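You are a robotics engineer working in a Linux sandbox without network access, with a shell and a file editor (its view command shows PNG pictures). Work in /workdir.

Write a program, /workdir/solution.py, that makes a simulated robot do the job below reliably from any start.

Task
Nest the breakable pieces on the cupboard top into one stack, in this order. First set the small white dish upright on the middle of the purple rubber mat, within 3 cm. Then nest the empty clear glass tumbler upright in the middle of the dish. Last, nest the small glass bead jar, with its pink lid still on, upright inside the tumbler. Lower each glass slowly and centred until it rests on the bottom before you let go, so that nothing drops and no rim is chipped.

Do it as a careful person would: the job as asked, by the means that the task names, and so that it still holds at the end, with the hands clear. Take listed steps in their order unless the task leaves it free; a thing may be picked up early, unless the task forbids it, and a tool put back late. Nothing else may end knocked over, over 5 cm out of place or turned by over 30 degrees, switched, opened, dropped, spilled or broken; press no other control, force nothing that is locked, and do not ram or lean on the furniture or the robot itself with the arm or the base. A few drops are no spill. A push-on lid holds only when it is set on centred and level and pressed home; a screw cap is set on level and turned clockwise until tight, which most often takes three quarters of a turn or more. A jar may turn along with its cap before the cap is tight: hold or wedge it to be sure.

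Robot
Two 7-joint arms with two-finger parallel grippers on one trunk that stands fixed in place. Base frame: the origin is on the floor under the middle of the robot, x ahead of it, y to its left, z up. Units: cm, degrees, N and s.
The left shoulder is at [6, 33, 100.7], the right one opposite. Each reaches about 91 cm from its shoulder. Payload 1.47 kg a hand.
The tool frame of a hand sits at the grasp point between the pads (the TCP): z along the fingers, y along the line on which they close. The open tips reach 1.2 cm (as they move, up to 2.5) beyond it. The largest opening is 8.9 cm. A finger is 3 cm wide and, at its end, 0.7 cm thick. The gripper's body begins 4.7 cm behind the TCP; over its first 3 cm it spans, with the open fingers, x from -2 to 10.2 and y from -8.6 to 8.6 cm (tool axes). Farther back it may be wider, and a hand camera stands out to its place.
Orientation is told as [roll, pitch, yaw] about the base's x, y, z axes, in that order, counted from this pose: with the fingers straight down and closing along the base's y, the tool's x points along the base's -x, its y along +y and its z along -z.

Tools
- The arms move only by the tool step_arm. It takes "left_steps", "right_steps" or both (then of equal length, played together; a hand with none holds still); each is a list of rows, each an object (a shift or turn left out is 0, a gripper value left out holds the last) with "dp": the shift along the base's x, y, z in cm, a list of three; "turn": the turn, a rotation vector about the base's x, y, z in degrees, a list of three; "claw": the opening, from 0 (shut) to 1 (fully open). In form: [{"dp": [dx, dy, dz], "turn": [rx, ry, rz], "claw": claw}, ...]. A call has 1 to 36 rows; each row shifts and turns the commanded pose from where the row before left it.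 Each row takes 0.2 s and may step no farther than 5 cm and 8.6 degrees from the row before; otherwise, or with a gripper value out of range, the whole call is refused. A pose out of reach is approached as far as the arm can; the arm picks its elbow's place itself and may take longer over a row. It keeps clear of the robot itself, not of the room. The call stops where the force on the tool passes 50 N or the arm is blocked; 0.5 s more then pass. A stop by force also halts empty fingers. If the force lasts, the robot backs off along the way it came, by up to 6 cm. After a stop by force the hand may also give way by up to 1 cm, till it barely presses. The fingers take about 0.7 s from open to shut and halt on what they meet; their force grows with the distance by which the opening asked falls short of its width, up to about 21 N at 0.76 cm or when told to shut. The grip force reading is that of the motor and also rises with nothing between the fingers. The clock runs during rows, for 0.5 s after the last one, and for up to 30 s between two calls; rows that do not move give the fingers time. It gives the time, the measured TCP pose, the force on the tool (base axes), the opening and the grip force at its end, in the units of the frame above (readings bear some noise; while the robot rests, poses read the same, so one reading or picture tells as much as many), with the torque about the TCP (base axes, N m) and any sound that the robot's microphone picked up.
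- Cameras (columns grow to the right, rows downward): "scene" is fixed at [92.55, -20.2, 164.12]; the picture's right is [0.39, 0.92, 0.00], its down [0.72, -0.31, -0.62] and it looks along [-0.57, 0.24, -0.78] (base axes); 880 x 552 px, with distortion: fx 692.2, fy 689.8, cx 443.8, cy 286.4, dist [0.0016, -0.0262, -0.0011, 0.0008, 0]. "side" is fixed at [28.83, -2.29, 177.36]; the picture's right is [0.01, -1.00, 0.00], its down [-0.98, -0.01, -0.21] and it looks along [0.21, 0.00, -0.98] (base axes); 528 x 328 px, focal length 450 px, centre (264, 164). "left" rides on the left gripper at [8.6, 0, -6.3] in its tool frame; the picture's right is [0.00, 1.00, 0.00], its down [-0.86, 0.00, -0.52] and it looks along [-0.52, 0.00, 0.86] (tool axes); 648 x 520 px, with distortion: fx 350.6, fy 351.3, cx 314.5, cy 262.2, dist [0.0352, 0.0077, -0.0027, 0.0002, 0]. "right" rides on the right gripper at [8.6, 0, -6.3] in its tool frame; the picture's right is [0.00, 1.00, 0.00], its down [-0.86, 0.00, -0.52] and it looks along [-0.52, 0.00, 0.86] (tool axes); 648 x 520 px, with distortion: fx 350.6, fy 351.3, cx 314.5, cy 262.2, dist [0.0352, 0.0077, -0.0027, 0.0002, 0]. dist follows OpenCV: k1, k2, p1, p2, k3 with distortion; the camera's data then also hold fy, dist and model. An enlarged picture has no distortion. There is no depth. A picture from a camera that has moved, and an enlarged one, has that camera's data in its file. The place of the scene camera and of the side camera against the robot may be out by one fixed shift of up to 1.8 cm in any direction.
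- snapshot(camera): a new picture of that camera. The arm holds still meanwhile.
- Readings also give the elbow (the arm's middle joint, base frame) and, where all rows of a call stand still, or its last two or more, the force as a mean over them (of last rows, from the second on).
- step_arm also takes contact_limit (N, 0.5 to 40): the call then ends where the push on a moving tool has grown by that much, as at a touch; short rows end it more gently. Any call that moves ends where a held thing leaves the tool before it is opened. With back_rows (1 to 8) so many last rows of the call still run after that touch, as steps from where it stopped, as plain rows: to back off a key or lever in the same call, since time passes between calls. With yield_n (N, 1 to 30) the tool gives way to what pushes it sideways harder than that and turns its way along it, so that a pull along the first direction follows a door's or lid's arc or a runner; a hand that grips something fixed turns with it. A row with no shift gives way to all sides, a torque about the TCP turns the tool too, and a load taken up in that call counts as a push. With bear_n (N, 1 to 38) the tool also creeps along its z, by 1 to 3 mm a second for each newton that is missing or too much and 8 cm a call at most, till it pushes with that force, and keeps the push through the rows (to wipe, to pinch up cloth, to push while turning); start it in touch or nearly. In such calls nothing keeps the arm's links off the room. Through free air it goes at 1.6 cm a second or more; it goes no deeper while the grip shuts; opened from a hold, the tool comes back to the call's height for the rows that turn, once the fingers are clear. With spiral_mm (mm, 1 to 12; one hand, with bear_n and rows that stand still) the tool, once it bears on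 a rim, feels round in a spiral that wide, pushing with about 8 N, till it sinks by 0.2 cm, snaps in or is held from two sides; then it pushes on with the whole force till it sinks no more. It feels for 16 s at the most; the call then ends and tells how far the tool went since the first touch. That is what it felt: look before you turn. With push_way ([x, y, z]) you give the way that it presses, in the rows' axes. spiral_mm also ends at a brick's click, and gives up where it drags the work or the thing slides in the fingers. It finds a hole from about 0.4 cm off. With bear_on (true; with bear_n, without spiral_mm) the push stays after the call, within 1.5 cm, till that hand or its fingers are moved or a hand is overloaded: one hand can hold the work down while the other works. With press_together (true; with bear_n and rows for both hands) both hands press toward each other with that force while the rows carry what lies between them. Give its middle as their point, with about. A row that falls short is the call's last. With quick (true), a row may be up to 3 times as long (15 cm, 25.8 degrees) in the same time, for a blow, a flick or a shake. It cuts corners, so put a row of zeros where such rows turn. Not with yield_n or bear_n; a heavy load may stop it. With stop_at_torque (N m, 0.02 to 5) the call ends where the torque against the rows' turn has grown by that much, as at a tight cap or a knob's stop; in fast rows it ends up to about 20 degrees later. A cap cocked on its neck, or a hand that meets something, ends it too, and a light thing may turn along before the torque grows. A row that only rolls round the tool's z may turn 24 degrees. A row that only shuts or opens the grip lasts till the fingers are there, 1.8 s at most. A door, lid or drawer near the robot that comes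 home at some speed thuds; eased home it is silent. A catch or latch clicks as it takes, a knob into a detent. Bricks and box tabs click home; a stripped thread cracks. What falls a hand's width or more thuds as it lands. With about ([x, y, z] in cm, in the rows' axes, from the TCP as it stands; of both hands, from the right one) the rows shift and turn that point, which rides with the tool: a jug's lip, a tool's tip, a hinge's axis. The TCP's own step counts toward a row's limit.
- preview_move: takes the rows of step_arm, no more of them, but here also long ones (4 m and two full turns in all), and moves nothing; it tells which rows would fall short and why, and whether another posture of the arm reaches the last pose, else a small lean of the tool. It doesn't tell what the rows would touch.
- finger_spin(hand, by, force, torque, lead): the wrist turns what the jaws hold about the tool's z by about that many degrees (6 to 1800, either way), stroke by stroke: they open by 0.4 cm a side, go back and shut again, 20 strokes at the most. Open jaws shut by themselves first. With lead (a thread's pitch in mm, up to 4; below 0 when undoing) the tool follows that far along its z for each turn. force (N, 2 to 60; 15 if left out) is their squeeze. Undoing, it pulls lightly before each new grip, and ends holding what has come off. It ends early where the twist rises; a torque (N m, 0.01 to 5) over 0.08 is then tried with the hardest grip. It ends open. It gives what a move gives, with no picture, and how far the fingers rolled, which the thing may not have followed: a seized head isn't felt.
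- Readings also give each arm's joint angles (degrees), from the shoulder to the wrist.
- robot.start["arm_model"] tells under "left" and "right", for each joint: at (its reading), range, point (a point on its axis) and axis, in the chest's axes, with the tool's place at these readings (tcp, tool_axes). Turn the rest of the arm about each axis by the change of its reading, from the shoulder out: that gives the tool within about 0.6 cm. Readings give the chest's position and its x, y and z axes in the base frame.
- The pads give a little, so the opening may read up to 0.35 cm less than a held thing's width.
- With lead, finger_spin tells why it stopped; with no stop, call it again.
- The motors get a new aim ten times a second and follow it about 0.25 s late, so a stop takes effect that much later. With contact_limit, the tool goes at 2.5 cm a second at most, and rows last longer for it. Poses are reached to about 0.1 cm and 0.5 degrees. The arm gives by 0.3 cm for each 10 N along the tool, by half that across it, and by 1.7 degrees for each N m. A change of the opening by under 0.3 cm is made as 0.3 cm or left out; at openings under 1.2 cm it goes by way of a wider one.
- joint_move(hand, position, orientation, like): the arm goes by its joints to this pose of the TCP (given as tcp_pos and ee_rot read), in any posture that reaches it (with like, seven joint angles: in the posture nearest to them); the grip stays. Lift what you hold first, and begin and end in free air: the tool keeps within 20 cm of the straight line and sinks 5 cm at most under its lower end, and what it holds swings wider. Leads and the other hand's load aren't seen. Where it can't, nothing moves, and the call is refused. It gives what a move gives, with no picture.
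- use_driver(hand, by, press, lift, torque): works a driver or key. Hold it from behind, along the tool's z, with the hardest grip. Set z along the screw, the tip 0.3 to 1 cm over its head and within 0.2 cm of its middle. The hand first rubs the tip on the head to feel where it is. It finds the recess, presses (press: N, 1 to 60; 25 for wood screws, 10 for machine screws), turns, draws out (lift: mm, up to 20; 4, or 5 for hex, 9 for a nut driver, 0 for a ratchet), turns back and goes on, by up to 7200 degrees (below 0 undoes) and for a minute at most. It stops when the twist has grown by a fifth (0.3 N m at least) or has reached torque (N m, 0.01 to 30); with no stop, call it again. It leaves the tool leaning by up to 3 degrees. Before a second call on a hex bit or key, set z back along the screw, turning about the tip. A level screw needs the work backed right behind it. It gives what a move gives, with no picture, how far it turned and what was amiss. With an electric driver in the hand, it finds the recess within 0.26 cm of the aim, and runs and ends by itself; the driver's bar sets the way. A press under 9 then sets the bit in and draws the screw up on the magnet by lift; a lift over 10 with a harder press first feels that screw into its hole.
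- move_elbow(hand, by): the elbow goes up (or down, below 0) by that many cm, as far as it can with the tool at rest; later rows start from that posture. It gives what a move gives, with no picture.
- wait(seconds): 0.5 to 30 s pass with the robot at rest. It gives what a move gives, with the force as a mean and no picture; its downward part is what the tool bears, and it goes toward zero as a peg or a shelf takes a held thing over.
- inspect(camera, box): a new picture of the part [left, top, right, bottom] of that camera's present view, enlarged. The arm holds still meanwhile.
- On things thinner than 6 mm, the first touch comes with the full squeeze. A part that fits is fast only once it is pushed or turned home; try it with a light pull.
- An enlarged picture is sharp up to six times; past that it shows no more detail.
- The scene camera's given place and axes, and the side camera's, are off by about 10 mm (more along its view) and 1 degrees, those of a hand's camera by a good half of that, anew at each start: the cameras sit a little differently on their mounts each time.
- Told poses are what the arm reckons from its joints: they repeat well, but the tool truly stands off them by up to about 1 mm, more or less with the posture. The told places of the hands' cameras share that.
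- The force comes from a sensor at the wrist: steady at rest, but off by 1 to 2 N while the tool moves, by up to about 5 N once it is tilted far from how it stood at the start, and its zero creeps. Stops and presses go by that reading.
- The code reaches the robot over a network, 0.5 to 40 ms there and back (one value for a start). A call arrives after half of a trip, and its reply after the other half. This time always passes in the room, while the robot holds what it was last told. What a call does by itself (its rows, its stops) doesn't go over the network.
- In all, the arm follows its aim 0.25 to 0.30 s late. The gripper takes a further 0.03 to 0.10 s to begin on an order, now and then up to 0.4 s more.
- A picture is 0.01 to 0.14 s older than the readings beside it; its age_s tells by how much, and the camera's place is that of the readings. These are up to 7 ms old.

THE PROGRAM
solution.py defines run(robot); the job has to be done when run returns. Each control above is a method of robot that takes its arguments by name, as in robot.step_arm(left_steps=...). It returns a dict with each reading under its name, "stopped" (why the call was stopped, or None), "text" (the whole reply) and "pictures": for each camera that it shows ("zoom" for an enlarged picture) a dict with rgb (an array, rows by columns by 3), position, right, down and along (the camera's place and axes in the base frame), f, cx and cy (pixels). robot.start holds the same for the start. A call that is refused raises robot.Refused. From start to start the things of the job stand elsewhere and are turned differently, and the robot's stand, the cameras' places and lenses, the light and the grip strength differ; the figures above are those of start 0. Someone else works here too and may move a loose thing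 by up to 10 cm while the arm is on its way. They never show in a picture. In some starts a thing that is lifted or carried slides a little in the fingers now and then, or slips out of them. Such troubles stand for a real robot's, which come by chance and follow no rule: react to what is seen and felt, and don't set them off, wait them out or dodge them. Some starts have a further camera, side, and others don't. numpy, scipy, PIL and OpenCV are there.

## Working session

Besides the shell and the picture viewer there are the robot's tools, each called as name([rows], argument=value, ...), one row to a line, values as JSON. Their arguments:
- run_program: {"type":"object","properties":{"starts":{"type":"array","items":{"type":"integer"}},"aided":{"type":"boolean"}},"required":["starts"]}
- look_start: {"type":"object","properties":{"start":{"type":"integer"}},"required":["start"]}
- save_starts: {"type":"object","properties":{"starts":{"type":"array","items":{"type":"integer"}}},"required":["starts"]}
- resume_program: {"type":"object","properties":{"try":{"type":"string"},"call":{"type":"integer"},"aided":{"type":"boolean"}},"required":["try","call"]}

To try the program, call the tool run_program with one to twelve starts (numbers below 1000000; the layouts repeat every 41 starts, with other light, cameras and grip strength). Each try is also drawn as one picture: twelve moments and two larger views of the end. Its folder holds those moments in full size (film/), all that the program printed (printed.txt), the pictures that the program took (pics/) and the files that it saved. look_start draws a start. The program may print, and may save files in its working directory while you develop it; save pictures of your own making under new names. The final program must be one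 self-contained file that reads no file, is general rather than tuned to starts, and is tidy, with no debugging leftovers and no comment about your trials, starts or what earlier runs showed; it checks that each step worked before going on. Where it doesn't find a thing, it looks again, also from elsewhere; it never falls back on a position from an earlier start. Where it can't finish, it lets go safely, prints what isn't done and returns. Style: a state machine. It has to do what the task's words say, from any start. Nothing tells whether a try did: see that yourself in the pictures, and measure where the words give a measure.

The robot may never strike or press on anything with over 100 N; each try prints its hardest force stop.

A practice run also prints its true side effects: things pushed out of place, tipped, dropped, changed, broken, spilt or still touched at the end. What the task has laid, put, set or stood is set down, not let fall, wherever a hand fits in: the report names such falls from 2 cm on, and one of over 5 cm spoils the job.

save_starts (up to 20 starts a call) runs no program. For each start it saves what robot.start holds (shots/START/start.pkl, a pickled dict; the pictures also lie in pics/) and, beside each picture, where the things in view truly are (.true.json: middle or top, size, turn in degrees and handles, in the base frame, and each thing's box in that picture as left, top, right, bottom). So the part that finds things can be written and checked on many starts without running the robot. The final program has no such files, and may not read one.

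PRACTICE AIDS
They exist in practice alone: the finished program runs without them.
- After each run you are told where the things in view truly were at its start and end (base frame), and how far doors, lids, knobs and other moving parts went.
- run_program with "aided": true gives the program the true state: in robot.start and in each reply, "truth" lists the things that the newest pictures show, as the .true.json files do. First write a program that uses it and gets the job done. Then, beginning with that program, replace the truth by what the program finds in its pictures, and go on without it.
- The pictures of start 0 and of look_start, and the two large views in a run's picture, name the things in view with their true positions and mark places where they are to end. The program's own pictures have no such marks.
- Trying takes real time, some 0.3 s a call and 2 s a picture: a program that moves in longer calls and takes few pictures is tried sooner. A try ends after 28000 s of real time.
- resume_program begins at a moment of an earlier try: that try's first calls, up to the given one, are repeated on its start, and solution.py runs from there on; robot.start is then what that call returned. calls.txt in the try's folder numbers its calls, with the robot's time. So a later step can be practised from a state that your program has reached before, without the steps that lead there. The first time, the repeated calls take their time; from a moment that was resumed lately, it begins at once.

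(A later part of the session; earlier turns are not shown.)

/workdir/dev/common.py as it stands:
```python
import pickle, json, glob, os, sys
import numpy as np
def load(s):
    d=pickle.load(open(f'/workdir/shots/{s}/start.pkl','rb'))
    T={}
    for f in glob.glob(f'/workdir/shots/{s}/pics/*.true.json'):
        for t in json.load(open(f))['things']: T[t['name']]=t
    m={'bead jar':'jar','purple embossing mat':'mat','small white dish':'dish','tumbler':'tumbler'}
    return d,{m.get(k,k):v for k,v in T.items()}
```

```bash
cd /workdir/dev/src; cat d_arm.py e_hand.py
```

```text
# ---------------------------------------------------------------- the arms' model

FULL_OPENING = 8.89
CAMERA_PLACE = np.array([8.6, 0.0, -6.3])
CAMERA_AXES = np.array([[0.0, 1.0, 0.0], [-0.8564, 0.0, -0.5164], [-0.5164, 0.0, 0.8564]]).T
CAMERA_FIELD = np.array([0.85, 0.69])
PALM_SPHERES = np.array(
    [[0, y, -6.7, 2.2] for y in (-3, -1, 1, 3)] + [[0, y, -10, 3.0] for y in (-2.2, 2.2)]
    + [[0, y, -13.3, 3.7] for y in (-1.4, 1.4)] + [[0, 0, -17, 4.0], [0, 0, -21, 4.2], [0, 0, -25, 4.8]]
    + [[-4.2, 0, -9.8, 2.7], [0, 5, -16.5, 1.3], [0, -5, -16.5, 1.3], [6, 0, -10.2, 1.2], [9.2, 0, -8.1, 1.9]])


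def tip_reach(opening):
    """How far the finger tips reach beyond the TCP; they swing on links 5.5 cm long."""
    return np.sqrt(5.5 ** 2 - (opening / 2 - 0.9) ** 2) - 3.0


def finger_spheres(opening):
    """Rows of [x, y, z, radius] in the tool frame that cover both fingers and their links."""
    face, tip = opening / 2, tip_reach(opening)
    bend = np.array([np.interp(opening, [0, 1.8, 6.1, 8.9], along) for along in ([5.4, 6, 7.7, 8.6], [-3.9, -4.2, -5.5, -6.7])])
    knuckle = np.array([face + 1.0, tip - 4.5])
    one = [[x, face + 0.35, tip - back, 0.42] for x in (-1.15, -0.4, 0.4, 1.15) for back in (0.35, 1.1, 1.9, 2.7, 3.5)]
    one += [[0, face + 0.7, tip - back, 0.7] for back in (1.5, 2.5)]
    one += [[x, *knuckle, 1.0] for x in (-0.6, 0.6)]
    one += [[0, *(knuckle + share * (bend - [0.8, 0] - knuckle)), 1.0] for share in (0.5, 1.0)]
    return np.concatenate([one, np.array(one) * [1, -1, 1, 1]])


def load_spheres(thing):
    """Rows of [x, y, z, radius] that cover a thing."""
    kind = thing.kind
    size = min(kind.radius, kind.height) / 2.5
    heights = np.linspace(0.8 * size, kind.height - 0.8 * size, int(kind.height / size))
    rims = (kind.radius - 0.9 * size) * ring_spokes(thing.axis, int(2 * np.pi * kind.radius / size / 1.5))
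    centres = (thing.foot + heights[:, None, None] * thing.axis + np.vstack([rims, np.zeros(3)])).reshape(-1, 3)
    return np.column_stack([centres, np.full(len(centres), size)])


def carried(spheres, position, axes):
    """Centres and radii of spheres that ride with the tool."""
    return position[..., None, :] + spheres[:, :3] @ np.swapaxes(axes, -1, -2), spheres[:, 3]


class Chain:
    """One arm's kinematics, for many postures at once; joint angles are in radians."""

    def __init__(self, start, side):
        model = start["arm_model"][side]
        chest, origin = np.array(start["chest axes"]).T, np.array(start["chest position"])
        self.reference, self.limits = np.radians(model["at"]), np.radians(model["range"])
        self.points = np.array(model["point"]) @ chest.T + origin
        self.axes = unit(np.array(model["axis"]) @ chest.T)
        self.crosses = np.cross(np.eye(3), self.axes[:, None])
        self.tcp = chest @ model["tcp"] + origin
        self.tool = Rotation.from_matrix(chest @ np.array(model["tool_axes"]).T).as_matrix()
        self.shoulder = self.points[0]
        self.span = np.linalg.norm(self.points[3] - self.shoulder) + np.linalg.norm(self.points[5] - self.points[3])

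    def forward(self, joints):
        """The tool's position and axes, and a point and the direction of each joint's axis."""
        rotation, shift = np.eye(3) * np.ones(joints.shape[:-1] + (1, 1)), np.zeros(joints.shape[:-1] + (3,))
        points, axes = [], []
        for index, cross in enumerate(self.crosses):
            points.append(shift + rotation @ self.points[index])
            axes.append(rotation @ self.axes[index])
            angle = (joints[..., index] - self.reference[index])[..., None, None]
            rotation = rotation @ (np.eye(3) + np.sin(angle) * cross + (1 - np.cos(angle)) * (cross @ cross))
            shift = points[-1] - rotation @ self.points[index]
        return shift + rotation @ self.tcp, rotation @ self.tool, np.stack(points, -2), np.stack(axes, -2)

    def ready(self, azimuth):
        """The folded posture, elbow up and camera on top, that faces an azimuth."""
        joints = np.radians([0.0, -35.0, 0.0, 125.0, 0.0, 70.0, 0.0]) * np.ones(np.shape(azimuth) + (1,))
        joints[..., 0] = np.radians(azimuth) * np.sign(self.axes[0, 2])
        return joints

    def follow(self, joints, position, axes, steps):
        """Postures (N, steps, 7) on straight ways to N poses by the least joint motion, and how far they miss."""
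        begin, begin_axes = self.forward(joints)[:2]
        swing = turn_between(begin_axes, axes)
        postures, miss = [], np.zeros(len(joints))
        for share in np.arange(1, steps + 1) / steps:
            goal, goal_axes = begin + share * (position - begin), turn(share * swing) @ begin_axes
            for _ in range(8 if share == 1 else 3):
                at, at_axes, points, directions = self.forward(joints)
                twist = 0.5 * np.cross(at_axes, goal_axes, axis=-2).sum(axis=-1)
                error = np.concatenate([(goal - at) / 50, twist], axis=-1)
                columns = np.concatenate([np.cross(directions, at[:, None] - points) / 50, directions], axis=-1)
                change = columns @ np.linalg.solve(np.swapaxes(columns, 1, 2) @ columns + 3e-4 * np.eye(6), error[..., None])
                joints = joints + np.clip(change[..., 0], -0.3, 0.3)
            postures.append(joints)
            miss = np.maximum(miss, 50 * np.linalg.norm(error, axis=-1) * (1.0 if share == 1 else 0.1))
        return np.stack(postures, axis=1), miss

    def solve(self, position, axes):
        """Postures for N poses, reached from the ready posture, and how far they miss."""
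        postures, miss = self.follow(self.ready(bearing(position - self.shoulder)), position, axes, 6)
        return postures[:, -1], miss

    def strain(self, joints):
        """A cost for nearing a joint's limit, the full stretch or a far backward lean; infinite past the first two."""
        points = self.forward(joints)[2]
        slack = self.span - np.linalg.norm(points[..., 5, :] - self.shoulder, axis=-1)
        room = np.degrees(np.minimum(joints - self.limits[:, 0], self.limits[:, 1] - joints)).min(axis=-1)
        cost = 2.0 * np.clip(1 - slack / 3.0, 0, None) ** 2 + 2.0 * np.clip(1 - room / 25.0, 0, None) ** 2
        cost += np.clip(-np.degrees(joints[..., 1]) / 20.0 - 2.5, 0, None) ** 2
        return np.where((slack > 0.3) & (room > 4.0), cost, np.inf)

    def limb_spheres(self, joints):
        """Centres and radii of spheres that cover the arm from its elbow, which bulges outward, to its wrist."""
        _, _, points, directions = self.forward(joints)
        elbow, wrist, flange = points[..., 3, :], points[..., 5, :], points[..., 6, :]
        back = directions[..., 4, :] * np.sign(np.sum(directions[..., 4, :] * (elbow - wrist), axis=-1, keepdims=True))
        outward = directions[..., 3, :] * np.sign(self.shoulder[1])
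        centres = [elbow - outward, elbow + 7.5 * outward, wrist + 25 * back + 7.5 * outward, wrist + 25 * back,
                   wrist + 16 * back, wrist + 8 * back, wrist, (wrist + flange) / 2]
        return np.stack(centres, axis=-2), np.array([6.5, 5.3, 5.3, 6.0, 6.5, 7.0, 7.5, 5.5])


def thing_gaps(thing, centres, radii):
    """How far spheres are from a thing, taken as a solid cylinder."""
    offset = centres - (thing.top + thing.foot) / 2
    along = offset @ thing.axis
    outside = np.stack([np.linalg.norm(offset - along[..., None] * thing.axis, axis=-1) - thing.kind.radius,
                        np.abs(along) - thing.kind.height / 2], axis=-1)
    return np.linalg.norm(np.maximum(outside, 0), axis=-1) + np.minimum(outside.max(axis=-1), 0) - radii


def crowding(gaps, wanted):
    """A cost that grows as gaps fall under the wanted ones."""
    return 6.0 * np.sum(np.clip(1 - gaps / wanted, 0, None) ** 2, axis=-1)


# ---------------------------------------------------------------- moving a hand

BETWEEN_PADS = np.array([0.6, 0.05, 0.6, 0.3, 3.0, 0.3])   # how a held thing may shift and turn in the tool frame


class Setback(Exception):
    """A step did not work out; the state machine decides how to go on."""


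class NoWay(Setback):
    """No pose that would serve can be got to; nothing has moved."""


class Hand:
    """One arm with its gripper and camera."""

    def __init__(self, robot, side, readings):
        self.robot, self.side, self.readings = robot, side, readings
        self.chain = Chain(robot.start, side)
        self.mount = np.zeros(6)
        self.load = None    # the held thing, in the tool frame
        self.looks = None   # the same as the camera shows it, which is a little off
        self.trace = None   # its outline there

    def read(self, name):
        return np.array(self.readings[f"{self.side}_{name}"], float)

    @property
    def pose(self):
        return self.read("tcp_pos"), Rotation.from_euler("xyz", self.read("ee_rot"), degrees=True).as_matrix() @ TOOL_DOWN

    @property
    def joints(self):
        return np.radians(self.read("joint angles"))

    @property
    def opening(self):
        return float(self.read("width"))

    def spheres(self, opening=None):
        """Rows of [x, y, z, radius] in the tool frame that cover the hand."""
        return np.vstack([PALM_SPHERES, finger_spheres(self.opening if opening is None else opening)])

    @property
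    def blinds(self):
        """Spheres in the tool frame that hide things from the hand's camera."""
        fingers = finger_spheres(self.opening)
        return fingers if self.load is None else np.vstack([fingers, load_spheres(self.load)])

    def call(self, control, **arguments):
        """Use a control of the robot; gives why it stopped, or None."""
        reply = getattr(self.robot, control)(**arguments)
        self.readings.update(reply)
        return reply["stopped"]

    def play(self, rows, **options):
        return self.call("step_arm", **{f"{self.side}_steps": rows}, **options)

    def glide(self, position, axes, pace=3.0, **options):
        """Go straight to a pose, easing in and out at up to pace cm a row; gives why it stopped, or None."""
        here, here_axes = self.pose
        shift, swing = position - here, np.degrees(turn_between(here_axes, axes))
        count = 1.5 * max(np.linalg.norm(shift) / pace, np.linalg.norm(swing) / min(2.0 * pace, 8.0))
        calls = int(count // 33) + 1
        shares = np.linspace(0, 1, int(count / calls) + 2)
        shares = np.diff(shares ** 2 * (3 - 2 * shares)) / calls
        rows = [{"dp": (share * shift).tolist(), "turn": (share * swing).tolist()} for share in shares] + [{}] * 2
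        for _ in range(calls):
            stopped = self.play(rows, **options)
            if stopped:
                return stopped
        return None

    def go(self, position, axes, pace=3.0, **options):
        """Glide to a pose and make sure that the hand is there."""
        for _ in range(2):
            stopped = self.glide(position, axes, pace, **options)
            if stopped:
                raise Setback(f"the {self.side} hand was stopped: {stopped}")
            here, here_axes = self.pose
            if np.linalg.norm(here - position) < 0.3 and np.linalg.norm(turn_between(here_axes, axes)) < np.radians(1.5):
                return
        raise Setback(f"the {self.side} hand fell short of its pose")

    def can_pass(self, poses):
        """Whether the robot itself finds straight ways through these poses within its reach and clear of itself."""
        poses = [self.pose] + list(poses)
        rows = [{"dp": (after - before).tolist(), "turn": np.degrees(turn_between(before_axes, after_axes)).tolist()}
                for (before, before_axes), (after, after_axes) in zip(poses, poses[1:])]
        return "fall short" not in self.robot.preview_move(**{f"{self.side}_steps": rows})["text"]

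    def set_opening(self, opening, rows=1):
        """Bring the fingers to an opening, evenly over some rows."""
        openings = [each for each in np.linspace(self.opening, opening, rows + 1)[1:-1] if each > 1.3] + [opening]
        self.play([{"claw": float(np.clip(each / FULL_OPENING, 0, 1))} for each in openings] + [{}] * 2)

    def creep(self, shift, pace, limit):
        """Shift at pace cm a row, ending early once the push on the tool grows by limit N; gives whether it did."""
        count = int(np.linalg.norm(shift) / pace) + 1
        for first in range(0, count, 34):
            if self.play([{"dp": (shift / count).tolist()}] * min(34, count - first) + [{}] * 2, contact_limit=limit):
                return True
        return False

    def force(self):
        """The force on the resting tool, as a mean."""
        self.call("wait", seconds=0.6)
        return self.read("force")

    def look(self):
        return View(self.robot.snapshot(camera=self.side)["pictures"][self.side], self.mount)

    def holds(self):
        return abs(self.opening - self.load.kind.grip) < 0.45

    def check_hold(self):
        if not self.holds():
            raise Setback(f"the {self.load.kind.name} has slipped out of the fingers")

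    def fingers(self):
        spheres = finger_spheres(self.opening)
        return spheres[:, :3], spheres[:, 3] + 0.1

    def take(self, thing):
        """Note how a thing that has just been gripped, and still stands, lies in the hand and looks there."""
        self.load = thing.within(*self.pose)
        if thing.kind is not DISH:
            self.load.top[1] = 0.0
        view = self.look().within(*self.pose)
        self.looks = fit_outline(view, self.load, self.fingers(), 0.5, np.array([0.03, 0.05, 0.03, 0.1, 0.1, 0.1])).thing
        self.trace = trace_outline(view, self.looks, 0.25, self.fingers())[0]

    def fit_load(self, view, guess, spread=BETWEEN_PADS):
        return fit_outline(view.within(*self.pose), guess, self.fingers(), 0.6, spread, self.trace)

    def regard_load(self, view):
        """See whether the load has slid in the fingers, and note how it lies now."""
        return False


# ---------------------------------------------------------------- planning

LEAST_GAP = 0.25
CLEAR_HEIGHT = 108.0    # a TCP this high is above all that stands on the cupboard


class Room:
    """What is known of the surroundings, and the planning of poses and ways in them."""

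    def __init__(self, hands):
        self.hands = hands
        self.wall = None    # (direction of its normal, offset)
        self.mat = None     # [x, y, turn]
        self.things = {}    # by kind; a held thing is its hand's load instead

    def other(self, hand):
        return next(other for other in self.hands if other is not hand)

    def wall_gap(self, points):
        return self.wall[1] - points @ heading(self.wall[0])

    def settled(self, kind, place):
        """A thing as it would stand at a place: in the piece that goes below it, on the mat or on the bare top."""
        base = self.things.get(BELOW.get(kind))
        if base is not None and base.apart(place) < base.kind.radius:
            return standing(kind, place, base.foot[2] + base.kind.floor)
        return standing(kind, place, MAT_HEIGHT if mat_distance(place, self.mat) < 0 else CUPBOARD_HEIGHT)

    def locate(self, view, kind, spheres):
        """A thing as a picture shows it: where it was, else in the piece that goes below it, else wherever it is found."""
        known, base = self.things.get(kind), self.things.get(BELOW.get(kind))
        if known is not None:
            sighting = fit_outline(view, known, spheres)
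            if sighting.sure or sighting.in_sight < 0.35:
                return sighting.thing if sighting.sure else None
        places = [] if base is None else [base.top]
        found = search(view, kind, *((self.mat, 65.0) if known is None else (known.top, 16.0)), spheres)
        if found and 0.0 < self.wall_gap(found.thing.top) < CUPBOARD_DEPTH:
            places.append(found.thing.top)
        sightings = [fit_outline(view, self.settled(kind, place), spheres) for place in places]
        best = max(sightings, key=lambda sighting: sighting.support, default=None)
        return best.thing if best and best.support >= 0.5 else None

    def observe(self, hand, view):
        """Bring the known places up to date from a hand's newest picture; gives the kinds that it shows."""
        spheres, seen = carried(hand.blinds, *hand.pose), set()
        for kind in PIECES + (BOTTLE,):
            thing = None if hand.load and hand.load.kind is kind else self.locate(view, kind, spheres)
            if thing is not None:
                self.things[kind] = thing
                seen.add(kind)
        return seen

    def gaps(self, hand, joints, opening, load=None, touched=()):
        """Gaps (..., G) from an arm in these postures to what is around, and the G gaps that are wanted.

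        The fingers and the load are meant to come close to the touched kinds of things.
        """
        position, axes = hand.chain.forward(joints)[:2]
        tool, tool_radii = carried(hand.spheres(opening), position, axes)
        limb, limb_radii = hand.chain.limb_spheres(joints)
        arm, radii = np.concatenate([limb, tool], axis=-2), np.append(limb_radii, tool_radii)
        bulk = len(limb_radii) + len(PALM_SPHERES)
        found = [(arm[..., 2] - radii - CUPBOARD_HEIGHT, 1.2), (self.wall_gap(arm) - radii, 3.5)]
        idle = self.other(hand)
        idle_parts = carried(PALM_SPHERES, *idle.pose), idle.chain.limb_spheres(idle.joints)
        for centres, sizes in idle_parts:
            apart = np.linalg.norm(arm[..., :bulk, None, :] - centres, axis=-1) - sizes - radii[:bulk, None]
            found.append((apart.min(axis=-1) - 1.0, 5.0))
        for kind, thing in self.things.items():
            gaps = thing_gaps(thing, arm, radii)
            found.append((gaps[..., :bulk], 0.8) if kind in touched else (gaps, 4.0 if kind is BOTTLE else 2.5))
        if load is not None:
            centres, sizes = carried(load_spheres(load), position, axes)
            found.append((self.wall_gap(centres) - sizes, 3.0))
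            found += [(thing_gaps(thing, centres, sizes), 2.0) for kind, thing in self.things.items() if kind not in touched]
        return np.stack([gaps.min(axis=-1) for gaps, _ in found], axis=-1), np.array([wanted for _, wanted in found])

    def pose_costs(self, hand, position, axes, opening, load=None, touched=()):
        """How awkward each of N poses is; infinite where it is out of reach or not clear."""
        joints, miss = hand.chain.solve(position, axes)
        gaps, wanted = self.gaps(hand, joints, opening, load, touched)
        cost = hand.chain.strain(joints) + crowding(gaps, wanted)
        return np.where((miss < 0.15) & np.all(gaps > LEAST_GAP, axis=-1), cost, np.inf)

    def route(self, hand, position, axes, touched=()):
        """Poses that lead a hand to a pose on a short, low and clear way; None if there is none."""
        here, here_axes = hand.pose
        rise, pull = combinations((0, 2, 4, 6, 8, 10, 12, 15, 19, 25), (0, 5, 12, 22))
        level = min(here[2], position[2]) + rise
        vias = [np.column_stack([end[:2] - pull[:, None] * heading(bearing(end - hand.chain.shoulder))[:2],
                                 np.maximum(end[2], level)]) for end in (here, position)]
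        legs = [(vias[0], here_axes, 5), (vias[1], axes, 16), (np.tile(position, (len(rise), 1)), axes, 5)]
        joints, last, costs = np.tile(hand.joints, (len(rise), 1)), here, 0.0
        least = np.minimum(self.gaps(hand, hand.joints, hand.opening, hand.load, touched)[0] - 0.1, LEAST_GAP)
        for goal, goal_axes, steps in legs:
            postures, miss = hand.chain.follow(joints, goal, np.tile(goal_axes, (len(rise), 1, 1)), steps)
            gaps, wanted = self.gaps(hand, postures, hand.opening, hand.load, touched)
            length = np.linalg.norm(goal - last, axis=-1)
            cost = length * (0.05 + np.mean(crowding(gaps, wanted) + 0.1 * hand.chain.strain(postures).clip(0, 50), axis=1))
            sound = (miss < 0.15) & np.all(gaps > least, axis=(1, 2)) & np.isfinite(hand.chain.strain(postures[:, 1:])).all(axis=1)
            joints, last, costs = postures[:, -1], goal, costs + np.where(sound, cost, np.inf)
        for index in np.argsort(costs)[:3]:
            poses = [(goal[index], goal_axes) for goal, goal_axes, _ in legs]
            if np.isfinite(costs[index]) and hand.can_pass(poses):
                return poses
        return None

    def travel(self, hand, positions, axes, costs, touched=()):
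        """Take a hand to the cheapest of these poses that it can get to; gives that pose's index."""
        costs = costs + 0.3 * np.linalg.norm(turn_between(hand.pose[1], axes), axis=-1)
        ranking = np.argsort(costs)[:np.isfinite(costs).sum()]
        for index in np.append(ranking[:5], ranking[5:65:5]):
            poses = self.route(hand, positions[index], axes[index], touched)
            if poses:
                for position, pose_axes in poses:
                    here, here_axes = hand.pose
                    if np.linalg.norm(position - here) > 0.25 or np.linalg.norm(turn_between(here_axes, pose_axes)) > 0.02:
                        hand.go(position, pose_axes, 4.5 if hand.load is None else 2.5)
                return index
        raise NoWay(f"no clear way for the {hand.side} hand")

    def face(self, hand, azimuth):
        """Swing a raised, empty hand into the ready posture that faces as near to an azimuth as is clear."""
        azimuths = azimuth + np.arange(-60.0, 61.0, 4.0)
        goals = hand.chain.ready(azimuths)
        sweeps = hand.joints + np.linspace(0, 1, 13)[1:, None] * (goals - hand.joints)[:, None]
        gaps, wanted = self.gaps(hand, sweeps, hand.opening)
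        goal = goals[np.argmin(crowding(gaps, wanted + 5.0).max(axis=1) + 0.01 * np.abs(azimuths - azimuth))]
        position, axes = hand.chain.forward(goal)[:2]
        angles = Rotation.from_matrix(axes @ TOOL_DOWN).as_euler("xyz", degrees=True)
        stopped = hand.call("joint_move", hand=hand.side, position=position.tolist(), orientation=angles.tolist(),
                            like=np.degrees(goal).tolist())
        if stopped:
            raise Setback(f"the {hand.side} hand was stopped: {stopped}")

    def fold(self, hand):
        """Draw a hand back to a ready pose, by about the way that it faces now."""
        turns = np.arange(-40.0, 41.0, 8.0)
        positions, axes = hand.chain.forward(hand.chain.ready(bearing(hand.pose[0] - hand.chain.shoulder) + turns))[:2]
        self.travel(hand, positions, axes, self.pose_costs(hand, positions, axes, hand.opening, hand.load) + 0.02 * np.abs(turns))

    def view(self, hand, points, leans, rolls, distance):
        """Take a picture of some points from about a distance, with a raised, empty hand."""
        axes = tool_axes(bearing(points.mean(axis=0) - hand.chain.shoulder), *combinations(leans, rolls))
        self.travel(hand, *self.viewpoints(hand, points, axes, distance, CLEAR_HEIGHT))
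        return hand.look()

    def park(self, hand):
        """Swing a raised, empty hand out of the other's way."""
        self.face(hand, 12.0 * np.sign(hand.chain.shoulder[1]))

    def viewpoints(self, hand, points, axes, distance, lowest):
        """Poses with any of these tool axes from which the hand's camera sees the points, and their costs."""
        which, across, down, stretch = combinations(range(len(axes)), (-0.5, -0.25, 0, 0.25, 0.5),
                                                    (-0.42, -0.28, -0.14, 0, 0.15), (0.85, 1.0, 1.25, 1.6))
        axes = np.asarray(axes)[which.astype(int)]
        sight = unit(np.einsum("nij,nj->ni", axes @ CAMERA_AXES, np.column_stack([across, down, np.ones(len(down))])))
        positions = points.mean(axis=0) - (distance * stretch)[:, None] * sight - axes @ CAMERA_PLACE
        costs = self.pose_costs(hand, positions, axes, hand.opening, hand.load)
        costs += 8.0 * unseen_share(points, positions, axes, hand.blinds)
        costs += 2.0 * (across ** 2 + (down + 0.1) ** 2) + 1.5 * np.abs(np.log(stretch)) + 2.0 * (1 + sight[:, 2])
        return positions, axes, np.where(positions[:, 2] > lowest, costs, np.inf)


def unseen_share(points, positions, axes, blinds):
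    """For each pose of a hand, the share of the points that is hidden from its camera or out of its picture."""
    eyes = positions + axes @ CAMERA_PLACE
    local = (points - eyes[:, None]) @ axes @ CAMERA_AXES
    outside = np.any(np.abs(local[..., :2]) > CAMERA_FIELD * local[..., 2:], axis=-1)
    return np.mean(outside | hidden(eyes, points, *carried(blinds, positions, axes)), axis=1)
```

```bash
cd /workdir/dev/src; cat f_grasp.py
```

```text
# ---------------------------------------------------------------- grasps

HALF_FINGER = 1.5
DISH_FLARE = 22.0
STANDOFF = 10.0     # back from the grasp, to look
LIFT = 3.5
HOVER = 2.0         # of a load's foot above what it is to go into


@dataclass
class Grasps:
    """Ways to hold a piece: the TCP's place from the middle of its top, the tool's axes and its way in."""
    offsets: np.ndarray
    axes: np.ndarray
    entries: np.ndarray
    costs: np.ndarray


def dish_grasps():
    """Pinches of the flared wall, 2 cm deep, with the fingers swung sideways along it by more or less."""
    roll, swing = combinations((90, -90), np.radians([0, 15, -15, 30, -30, 45, -45]))
    square = tool_axes(0.0, DISH_FLARE, roll)
    along, down = square[..., 0], square[..., 2]
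    deepest = tip_reach(DISH.grip) * np.cos(swing) + HALF_FINGER * np.abs(np.sin(swing))
    offsets = [DISH.grip / 2 - DISH.ring, 0, 0] + (2.0 - deepest)[:, None] * down - 0.8 * np.sin(swing)[:, None] * along
    return Grasps(offsets, square @ turn(swing[:, None] * [0, 1, 0]), down, 3.0 * np.abs(swing))


def tumbler_grasps():
    """Grips across the mouth, as deep as the palm allows."""
    lean, roll = combinations(np.radians(np.arange(0, 61, 10)), (0, 180))
    axes = tool_axes(0.0, np.degrees(lean), roll)
    depth = np.minimum(2.4, TUMBLER.radius * (1.05 - np.sin(lean)) / np.cos(lean))
    return Grasps(-depth[:, None] * UP, axes, axes[..., 2], 2.0 * lean ** 2 + (roll > 0) * (0.7 + 2.0 * lean))


def jar_grasps():
    """Grips of the lid that keep the fingers' lowest corners above the tumbler's rim in the end."""
    lean, roll = combinations(np.radians(np.arange(0, 61, 10)), (0, 180))
    axes = tool_axes(0.0, np.degrees(lean), roll)
    corner = tip_reach(JAR.grip) * axes[..., 2] + HALF_FINGER * np.cross([0, 1, 0], axes[..., 2])
    behind = np.minimum(0.5 / np.tan(2 * lean + 1e-6), HALF_FINGER)
    offsets = -1.3 * UP - behind[:, None] * [1, 0, 0] - corner
    return Grasps(offsets, axes, axes[..., 2], 2.5 * lean ** 2 + (roll > 0) * (0.7 + 2.0 * lean))


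GRASPS = {DISH: dish_grasps(), TUMBLER: tumbler_grasps(), JAR: jar_grasps()}


def rated_grasps(room, hand, thing, goal, below):
    """The grasps from all sides, at what they cost a hand to take the thing and to set it at its goal."""
    kind, plain, turns = thing.kind, GRASPS[thing.kind], spins(10.0)
    offsets, entries = (np.einsum("sij,gj->gsi", turns, each).reshape(-1, 3) for each in (plain.offsets, plain.entries))
    axes = (turns @ plain.axes[:, None]).reshape(-1, 3, 3)

    def costs_at(positions, touched):
        return room.pose_costs(hand, positions, axes, kind.gape, touched=touched)

    taking, setting, looking = thing.top + offsets, goal.top + offsets, thing.top + offsets - STANDOFF * entries
    take = costs_at(taking, (kind,)) + 0.3 * (costs_at(taking + LIFT * UP, (kind,)) + costs_at(looking, (kind,)))
    take += 4.0 * unseen_share(thing.rim, looking, axes, finger_spheres(kind.gape))
    put = costs_at(setting, (kind, *below)) + 0.3 * costs_at(setting + STANDOFF * UP, (kind, *below))
    put = put.reshape(-1, len(turns)).min(axis=1)
    return Grasps(offsets, axes, entries, take + np.repeat(put + plain.costs, len(turns)))
```

```bash
cd /workdir/dev/src; cat g_job.py
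```

```text
# ---------------------------------------------------------------- the state machine

MOST_SETBACKS = 12
MOST_STATES = 130
OFF_CENTRE = {DISH: 2.0, TUMBLER: 1.0, JAR: 0.8}
STEPS = {DISH: "set the dish on the middle of the mat", TUMBLER: "nest the tumbler in the dish",
         JAR: "nest the jar in the tumbler"}


class Job:
    """Each state is a method that gives the next state; a Setback in any of them leads to recover."""

    def __init__(self, robot):
        readings = dict(robot.start)
        self.robot = robot
        self.hands = [Hand(robot, side, readings) for side in ("left", "right")]
        self.room = Room(self.hands)
        self.uncalibrated = list(self.hands)
        self.stacked = 0        # pieces that were seen in their place
        self.setbacks = []      # the side of the hand that met each one
        self.hand = None        # the hand that is out of its parking place
        self.kind = None        # the piece that is being moved
        self.grasp = None       # its offset, axes and entry
        self.origins = {}       # where each piece stood before it was first taken
        self.aside = False      # whether the piece goes back there instead of into the stack
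        self.base_seen = False  # whether its place was seen since the hand last set out for it

    def run(self):
        state, count = self.orient, 0
        while state is not None:
            count += 1
            if count == MOST_STATES or len(self.setbacks) >= MOST_SETBACKS:
                state = self.give_up
            try:
                state = state()
            except (Setback, self.robot.Refused) as setback:
                print(f"Setback in {state.__name__}: {setback}")
                self.setbacks.append(self.hand and self.hand.side)
                state = None if state == self.give_up else self.recover if self.room.wall else self.give_up
        undone = [STEPS[kind] for kind in PIECES[self.stacked:]]
        print("Not done: " + "; ".join(undone) + "." if undone else "Done: dish, tumbler and jar are nested on the mat.")

    def goal(self):
        """The piece that is being moved, as it is to stand."""
        if self.aside:
            return self.origins[self.kind]
        return self.stack_place(self.kind)

    def stack_place(self, kind):
        return standing(kind, self.room.mat, MAT_HEIGHT) if kind is DISH else nested(kind, self.room.things[BELOW[kind]])

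    def below(self):
        """The kinds that the piece goes into."""
        return () if self.aside else PIECES[:PIECES.index(self.kind)]

    def employ(self, hand, place):
        """Make this the hand at work, with the other one parked; from its own parking place it turns toward a place."""
        if self.hand is not hand:
            self.dismiss()
            self.hand = hand
            self.room.face(hand, bearing(place[:2] - hand.chain.shoulder[:2]))

    def dismiss(self):
        if self.hand is not None:
            self.room.fold(self.hand)
            self.room.park(self.hand)
            self.hand = None

    def nearest_hand(self, place):
        return min(self.hands, key=lambda hand: np.linalg.norm(place[:2] - hand.chain.shoulder[:2])
                   + 15.0 * self.setbacks.count(hand.side) - 10.0 * (hand is self.hand))

    # ------------------------------------------------------------ getting to know the place

    def orient(self):
        """Find the mat and the wall; failing that, look again with the hands turned on the spot."""
        views = [View(self.robot.start["pictures"][name]) for name in ("left", "right", "scene")]
        for _ in range(4):
            mat = next((mat for mat in map(find_mat, views) if mat is not None), None)
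            wall = None if mat is None else find_wall(views, mat, np.array([hand.chain.shoulder for hand in self.hands]))
            if wall is not None:
                self.room.mat, self.room.wall = mat, wall
                for hand in self.hands:
                    self.room.park(hand)
                return self.calibrate
            for hand in self.hands:
                position, axes = hand.pose
                hand.go(position + 2.0 * UP, turn(-np.sign(hand.joints[6]) * hand.chain.forward(hand.joints)[3][6]) @ axes)
            views = [hand.look() for hand in self.hands] + [View(self.robot.snapshot(camera="scene")["pictures"]["scene"])]
        raise Setback("the mat or the cupboard's edges were not found")

    def calibrate(self):
        """Learn how a hand's camera truly sits, from three differently turned views of the mat."""
        if not self.uncalibrated:
            return self.choose
        room, hand = self.room, min(self.uncalibrated, key=lambda hand: hand is not self.hand)
        self.employ(hand, room.mat)
        views = []
        for leans, rolls in (((35, 50), (0,)), ((5, 15, 30, 45), (-70, -50)), ((5, 15, 30, 45), (70, 50))):
            views.append(room.view(hand, mat_points(room.mat), leans, rolls, 34.0))
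            mat = find_mat(views[-1])
            room.mat = room.mat if mat is None else mat
        mount, mat, misfit = fit_mount([view.picture for view in views], room.mat)
        if misfit > 0.06:
            raise Setback(f"the {hand.side} camera's views of the mat do not agree")
        hand.mount, room.mat = mount, mat
        self.uncalibrated.remove(hand)
        room.wall = refine_wall([View(view.picture, mount) for view in views], mat, room.wall)
        return self.calibrate

    def survey(self):
        """Look over the cupboard top, first widely and then part by part, until all things are found."""
        room = self.room
        back, along = heading(room.wall[0]), heading(room.wall[0] - 90.0)
        middle = np.append(room.mat[:2], CUPBOARD_HEIGHT + 8.0)
        wide = [(23.0, shift, 22.0, 48.0) for shift in (20.0, 40.0, -5.0)]
        close = [(gap, shift, 13.0, 34.0) for shift in (25.0, 45.0, 5.0, -15.0) for gap in (34.0, 14.0)]
        for number, (gap, shift, half, distance) in enumerate(wide + close):
            centre = middle + (room.wall_gap(middle) - gap) * back + shift * along
            points = centre + half * combinations((-1, 0, 1), (-1, 0, 1)).T @ [along, back]
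            hand = self.nearest_hand(centre)
            self.employ(hand, centre)
            try:
                room.observe(hand, room.view(hand, points, (25, 35, 45, 55, 65), (0,), distance))
            except NoWay:
                continue
            if all(kind in room.things for kind in PIECES) and (BOTTLE in room.things or number >= 1):
                return self.choose
        raise Setback("not found: " + ", ".join(kind.name for kind in PIECES if kind not in room.things))

    # ------------------------------------------------------------ taking a piece

    def choose(self):
        """Pick the next piece, a hand and a grasp, and bring the hand to where it looks along that grasp."""
        room = self.room
        if self.stacked == len(PIECES):
            self.dismiss()
            return None
        if any(kind not in room.things for kind in PIECES):
            return self.survey
        self.dismiss()
        self.kind, self.aside = PIECES[self.stacked], False
        for upper in PIECES[self.stacked + 1:]:
            if upper in self.origins and room.things[upper].apart(room.things[self.kind].top) < self.kind.radius:
                self.kind, self.aside = upper, True
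        thing = room.things[self.kind]
        rated = {hand: rated_grasps(room, hand, thing, self.goal(), self.below()) for hand in self.hands}
        hand = min(rated, key=lambda hand: rated[hand].costs.min() + self.setbacks.count(hand.side))
        grasps = rated[hand]
        if not np.isfinite(grasps.costs.min()):
            raise Setback(f"no hand can reach the {self.kind.name} and its place")
        self.employ(hand, thing.top)
        hand.set_opening(self.kind.gape)
        index = room.travel(hand, thing.top + grasps.offsets - STANDOFF * grasps.entries, grasps.axes, grasps.costs)
        self.grasp = grasps.offsets[index], grasps.axes[index], grasps.entries[index]
        return self.approach

    def approach(self):
        """Close in on the piece in stages, looking before each."""
        room, hand, kind = self.room, self.hand, self.kind
        offset, axes, entry = self.grasp
        for back, tolerance in ((0.55 * STANDOFF, 1.5), (0.0, 0.6)):
            before = room.things[kind]
            if kind not in room.observe(hand, hand.look()):
                return self.look_again
            if room.things[kind].apart(before.top) > tolerance:
                print(f"The {kind.name} is not where it was; planning anew.")
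                hand.creep(-2.0 * entry, 0.5, 4.0)
                return self.choose
            hand.go(room.things[kind].top + offset - back * entry, axes, 0.8, contact_limit=4.0)
        return self.grip

    def look_again(self):
        """Look from above at the surroundings of a piece that is not where it should be."""
        room, hand, kind = self.room, self.hand, self.kind
        place = room.things[kind].top
        points = place + 11.0 * ring_spokes(UP, 8)
        for leans, rolls in (((30, 45, 60), (0,)), ((15, 30, 45), (-60, 60))):
            view = room.view(hand, points, leans, rolls, 34.0)
            if kind in room.observe(hand, view):
                return self.choose
        del room.things[kind]
        raise Setback(f"the {kind.name} is no longer where it was")

    def grip(self):
        """Close the fingers, lift the piece and make sure that it came along."""
        room, hand, kind = self.room, self.hand, self.kind
        empty = hand.force()[2]
        hand.set_opening(kind.grip - 1.0, rows=5)
        if abs(hand.opening - kind.grip) > 0.45:
            raise Setback(f"the fingers closed to {hand.opening:.1f} cm, not on the {kind.name}")
        thing = room.things.pop(kind)
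        self.origins.setdefault(kind, thing)
        hand.take(thing)
        position, axes = hand.pose
        hand.go(position + LIFT * UP, axes, 0.8)
        if empty - hand.force()[2] < 0.5 * kind.weight:
            raise Setback(f"the hand does not feel the weight of the {kind.name}")
        hand.regard_load(hand.look())
        self.base_seen = False
        return self.carry

    # ------------------------------------------------------------ setting it down

    def hover_height(self):
        """How far above its goal the piece is held to be clear of what it goes into."""
        return max([self.room.things[kind].top[2] + HOVER - self.goal().foot[2] for kind in self.below()] + [LIFT])

    def base_points(self):
        return mat_points(self.room.mat) if self.kind is DISH else self.room.things[BELOW[self.kind]].rim

    def carry(self):
        """Bring the piece, upright, to just above its place."""
        room, hand = self.room, self.hand
        axes = spins(10.0) @ righted(hand.pose[1], hand.load)
        setting = self.goal().top - axes @ hand.load.top
        hovering = setting + self.hover_height() * UP
        costs = sum(room.pose_costs(hand, positions, axes, self.kind.gape, touched=self.below())
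                    for positions in (setting, hovering))
        room.travel(hand, hovering, axes, costs)
        return self.centre

    def centre(self):
        """Look at the piece and at its place, and set the one upright over the middle of the other."""
        room, hand = self.room, self.hand
        before, view = self.goal(), hand.look()
        hand.regard_load(view)
        if not (self.sees_base(view) or self.base_seen):
            return self.seek_base
        position, axes = self.setting_pose()
        if self.goal().apart(before.top) > 1.5 or np.linalg.norm(turn_between(hand.pose[1], axes)) > 0.15:
            return self.carry
        hand.go(position + self.hover_height() * UP, axes, 0.5)
        return self.lower

    def setting_pose(self):
        axes = righted(self.hand.pose[1], self.hand.load)
        return self.goal().top - axes @ self.hand.load.top, axes

    def sees_base(self, view):
        """Whether a picture shows the place for the piece, which is then known anew."""
        room = self.room
        seen = room.observe(self.hand, view)
        if self.aside:
            return True
        if self.kind is not DISH:
            return BELOW[self.kind] in seen
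        mat, edge = find_mat(view), view.on_level(mat_outline(view), MAT_HEIGHT)
        room.mat = room.mat if mat is None else mat
        return len(edge) > 0 and np.mean(np.abs(mat_distance(edge, room.mat)) < 0.5) > 0.5

    def seek_base(self):
        """Hold the piece aside to get a view of its place: first from close by, then from farther off."""
        room, hand = self.room, self.hand
        lowest = hand.pose[0][2] - 0.5
        for distance, margin in ((22.0, 0.0), (30.0, 6.0), (38.0, 10.0)):
            points = self.base_points()
            points = points + margin * unit(points - points.mean(axis=0) + 1e-6)
            axes = turn(np.radians([[0.0], [-30.0], [30.0]]) * UP) @ hand.pose[1]
            room.travel(hand, *room.viewpoints(hand, points, axes, distance, lowest))
            if self.sees_base(hand.look()):
                self.base_seen = True
                return self.carry
        raise Setback(f"the place for the {self.kind.name} was not found")

    def lower(self):
        """Lower the piece slowly until what lies below it bears its weight, at the height where it should."""
        hand, kind = self.hand, self.kind
        self.base_seen = False
        free = hand.force()
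        for _ in range(8):
            left = self.height_left()
            if not (left > 0.7 and hand.creep(-(left - 0.5) * UP, 0.2, 2.5)):
                hand.creep(-(self.height_left() + 0.55) * UP, 0.05, 1.5)
            for _ in range(3):
                hand.play([{"dp": [0.0, 0.0, -0.04]}] * 2 + [{}] * 2)
                push, left = hand.force() - free, self.height_left()
                if push[2] > kind.weight:
                    break
            hand.check_hold()
            borne = push[2] > 0.7 * kind.weight
            if borne and left < 0.45:
                return self.release
            if (borne or left < -0.5) and not hand.regard_load(hand.look()):
                raise Setback(f"the {kind.name} came to rest {left:.1f} cm too high" if borne else f"nothing bears the {kind.name}")
            if np.linalg.norm(push[:2]) > 1.0:
                hand.play([{"dp": (0.1 * unit(push * [1, 1, 0])).tolist()}, {}, {}])
        raise Setback(f"the {kind.name} did not come to rest")

    def height_left(self):
        return self.hand.pose[0][2] - self.setting_pose()[0][2]

    def release(self):
        """Open the fingers slowly and raise them clear."""
        self.let_go()
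        return self.verify

    def let_go(self):
        hand = self.hand
        held, hand.load = hand.load.moved(*hand.pose), None
        self.room.things[held.kind] = self.room.settled(held.kind, held.top)
        hand.set_opening(held.kind.gape, rows=5)
        if hand.creep(6.0 * UP, 0.5, 4.0):
            raise Setback(f"the fingers caught on the {held.kind.name}")

    def verify(self):
        """Look at the stack and count the pieces that are in their place."""
        room, hand = self.room, self.hand
        hand.set_opening(FULL_OPENING)
        wanted, seen, mat_seen = set(PIECES[:PIECES.index(self.kind) + 1]), set(), False
        for leans, rolls in (((15, 30, 45), (-30, 0, 30)), ((15, 30, 45), (-70, -50)), ((15, 30, 45), (70, 50))):
            view = room.view(hand, mat_points(room.mat), leans, rolls, 34.0)
            mat = find_mat(view)
            if mat is not None:
                room.mat, mat_seen = mat, True
            seen |= room.observe(hand, view)
            if mat_seen and wanted <= seen:
                break
        for kind in wanted - seen:
            del room.things[kind]
        self.stacked = self.count_stacked()
        if self.stacked < len(wanted) and not self.aside:
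            raise Setback(f"the {PIECES[self.stacked].name} is not in its place")
        return self.choose

    def count_stacked(self):
        for count, kind in enumerate(PIECES):
            thing = self.room.things.get(kind)
            if thing is None or thing.apart(self.stack_place(kind).top) > OFF_CENTRE[kind]:
                return count
        return len(PIECES)

    # ------------------------------------------------------------ when things go wrong

    def recover(self):
        """Get the hand clear; a piece that is still held is tried anew, and put back if that fails too often."""
        hand = self.hand
        if hand is None:
            return self.calibrate
        if hand.load is not None and hand.holds():
            self.aside = self.aside or len(self.setbacks) % 3 == 0
            self.base_seen = False
            rise = self.hover_height() - self.height_left()
            if hand.load.moved(*hand.pose).apart(self.goal().top) < 3.0 and rise > 0:
                hand.creep(rise * UP, 0.3, 6.0)
            return self.carry
        if hand.load is not None:
            self.let_go()
            return self.look_again
        if hand.pose[0][2] < CLEAR_HEIGHT - 10.0:
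            hand.set_opening(max(self.kind.gape, hand.opening), rows=3)
            hand.creep(6.0 * UP, 0.5, 6.0)
        return self.calibrate

    def give_up(self):
        """Set a held piece down on whatever is under it, let go and draw the hand back."""
        hand = self.hand
        if hand is not None and hand.load is not None:
            if hand.holds():
                hand.creep((CUPBOARD_HEIGHT - 0.5 - hand.load.moved(*hand.pose).foot[2]) * UP, 0.15, 2.5)
            self.let_go()
        self.dismiss()


def run(robot):
    Job(robot).run()
```

```bash
cd /workdir/dev; cat lib.py t_slide.py t_noise.py t_in2.py; ls ../runs; nproc
```

```text
import json,glob,cv2,sys,pickle,time
sys.path.insert(0,'/workdir/dev')
from common import *
exec(compile(''.join(open(f).read() for f in sorted(glob.glob('/workdir/dev/src/[a-z]_*.py'))),'sol','exec'))
np.set_printoptions(precision=2,suppress=True,linewidth=200)
NAMES={'small white dish':DISH,'tumbler':TUMBLER,'bead jar':JAR}
def true_things(lst):
    out={}
    for t in lst:
        if t['name'] in NAMES:
            k=NAMES[t['name']]; c=np.array(t['centre'],float)
            out[k]=Thing(k,c+UP*(k.height-t['size'][2]/2),UP)
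        if t['name']=='lid': out[BOTTLE]=standing(BOTTLE,t['centre'],82.)
    return out
from t_show import *
import lib
KN={x.name:x for x in PIECES}
class FH(Hand):
    def __init__(s): s.load=s.looks=None
    pose=property(lambda s:s.s['pose']); opening=property(lambda s:s.s['opening'])
    def look(s): return View(s.s['pic'],s.s['mount'])
def seqs(pattern='../runs/01[3-9]*/shots.pkl'):
  for run in sorted(glob.glob(pattern)):
    S=pickle.load(open(run,'rb')); cur=None
    for s in S:
        if not s['load']:
            if cur: yield run[8:-10],cur
            cur=None
        elif cur is None: cur=[s]
        elif s['state'] in('grip','centre') and len(cur)<3: cur.append(s)
    if cur: yield run[8:-10],cur
if __name__=='__main__':
  rng=np.random.default_rng(1); R={}
  for run,Q in seqs():
    k=KN[Q[0]['load'][0]]
    if k.name not in sys.argv[1:]: continue
    h=FH(); h.s=Q[0]; load=Thing(k,*Q[0]['load'][1:]); h.take(load.moved(*h.pose)); looks=h.looks
    lean=np.degrees(np.arccos(-h.pose[1][2,2])); line=f"{run} {k.name} lean{lean:.0f} bias {looks.top-load.top}{np.degrees(looks.axis-load.axis)[0]:.1f} |"
    for s in Q[1:]:
        h.s=s; v=h.look()
        for sl,rot in ((0,0),(.4,0),(1.0,0),(0,5),(.5,-10)):
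            down=-h.pose[1][2]*[1,0,1]; m=np.array([*(-sl*unit(down)),0,-rot,0]); fr=(np.zeros(3),np.eye(3))
            h.load,h.looks=displaced(load,fr,m),displaced(looks,fr,m)
            t=time.time(); r=h.regard_load(v); 
            e=(h.load.foot-load.foot)@h.pose[1].T; a=np.degrees(np.linalg.norm(h.load.axis-load.axis))
            R.setdefault((k.name,sl,rot),[]).append((r,np.linalg.norm(e[:2]),abs(e[2]),a,time.time()-t))
            line+=f" {'T' if r else 'f'}{np.linalg.norm(e[:2]):.1f},{e[2]:.1f},{a:.0f}"
        line+=' |'
    print(line)
  for k,r in R.items():
    r=np.array(r,float); print(k,'detected %.2f'%r[:,0].mean(),'side',np.percentile(r[:,1],[50,90,100]),'z',np.percentile(r[:,2],[50,90,100]),'tilt',np.percentile(r[:,3],[50,90,100]),'t %.2f'%r[:,4].max())
from t_slide import *
for kn in sys.argv[1:]:
  for run,Q in seqs('../runs/01[345]*/shots.pkl'):
    k=KN[Q[0]['load'][0]]
    if k.name!=kn: continue
    h=FH(); h.s=Q[0]; load=Thing(k,*Q[0]['load'][1:]); h.take(load.moved(*h.pose)); looks=h.looks
    lean=np.degrees(np.arccos(-h.pose[1][2,2])); line=f"{run[4:]:8} {k.name} l{lean:2.0f} bias {looks.top-load.top} {np.isfinite(h.trace).mean():.2f} |"
    for s in Q[1:]:
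        h.s=s; v=h.look(); f=h.fit_load(v,looks); g=h.fit_load(v,looks,BETWEEN_PADS*1e-3)
        line+=f" still {g.support:.2f} free {f.support:.2f}/{f.in_sight:.2f} {f.thing.top-looks.top} {np.degrees(f.thing.axis-looks.axis)@np.cross([0,1,0],looks.axis):4.1f} |"
    print(line)
from t_show import *
ims=[]
for arg in sys.argv[1:]:
    run,ns=arg.split(':'); S=pickle.load(open('../runs/'+run+'/shots.pkl','rb'))
    for n in ns.split(','):
        s=next(s for s in S if s['n']==int(n))
        v=View(s['pic'],s['mount']); im=s['pic']['rgb'][:,:,::-1].copy()
        if s['load']:
            k={x.name:x for x in PIECES}[s['load'][0]]
            th=Thing(k,*s['load'][1:]).moved(*s['pose'])
            for r,d in k.circles+k.inner:
                for q in v.project(th.top-d*th.axis+r*ring_spokes(th.axis,24)): cv2.circle(im,tuple(np.round(q).astype(int)),1,(0,0,255),-1)
        im=im[120:,60:-60].copy() if s['load'] else cv2.resize(im,(528,400))
        cv2.putText(im,f"{run} {s['n']} {s['state']}",(5,25),0,.7,(0,200,0),2)
        ims.append(im)
sheet(ims,3)
004_start0
005_start0
006_start32
007_start29
007_start6
008_start17
008_start21
008_start29
008_start31
008_start6
008_start8
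009_start8
010_start8
011_start29
012_start29
013_start32
014_start0
014_start32
015_start1
015_start10
015_start11
015_start2
015_start3
015_start4
015_start5
015_start7
015_start8
015_start9
016_start41
016_start42
016_start44
016_start45
016_start46
016_start48
016_start51
016_start52
016_start53
016_start54
016_start55
016_start56
2
```

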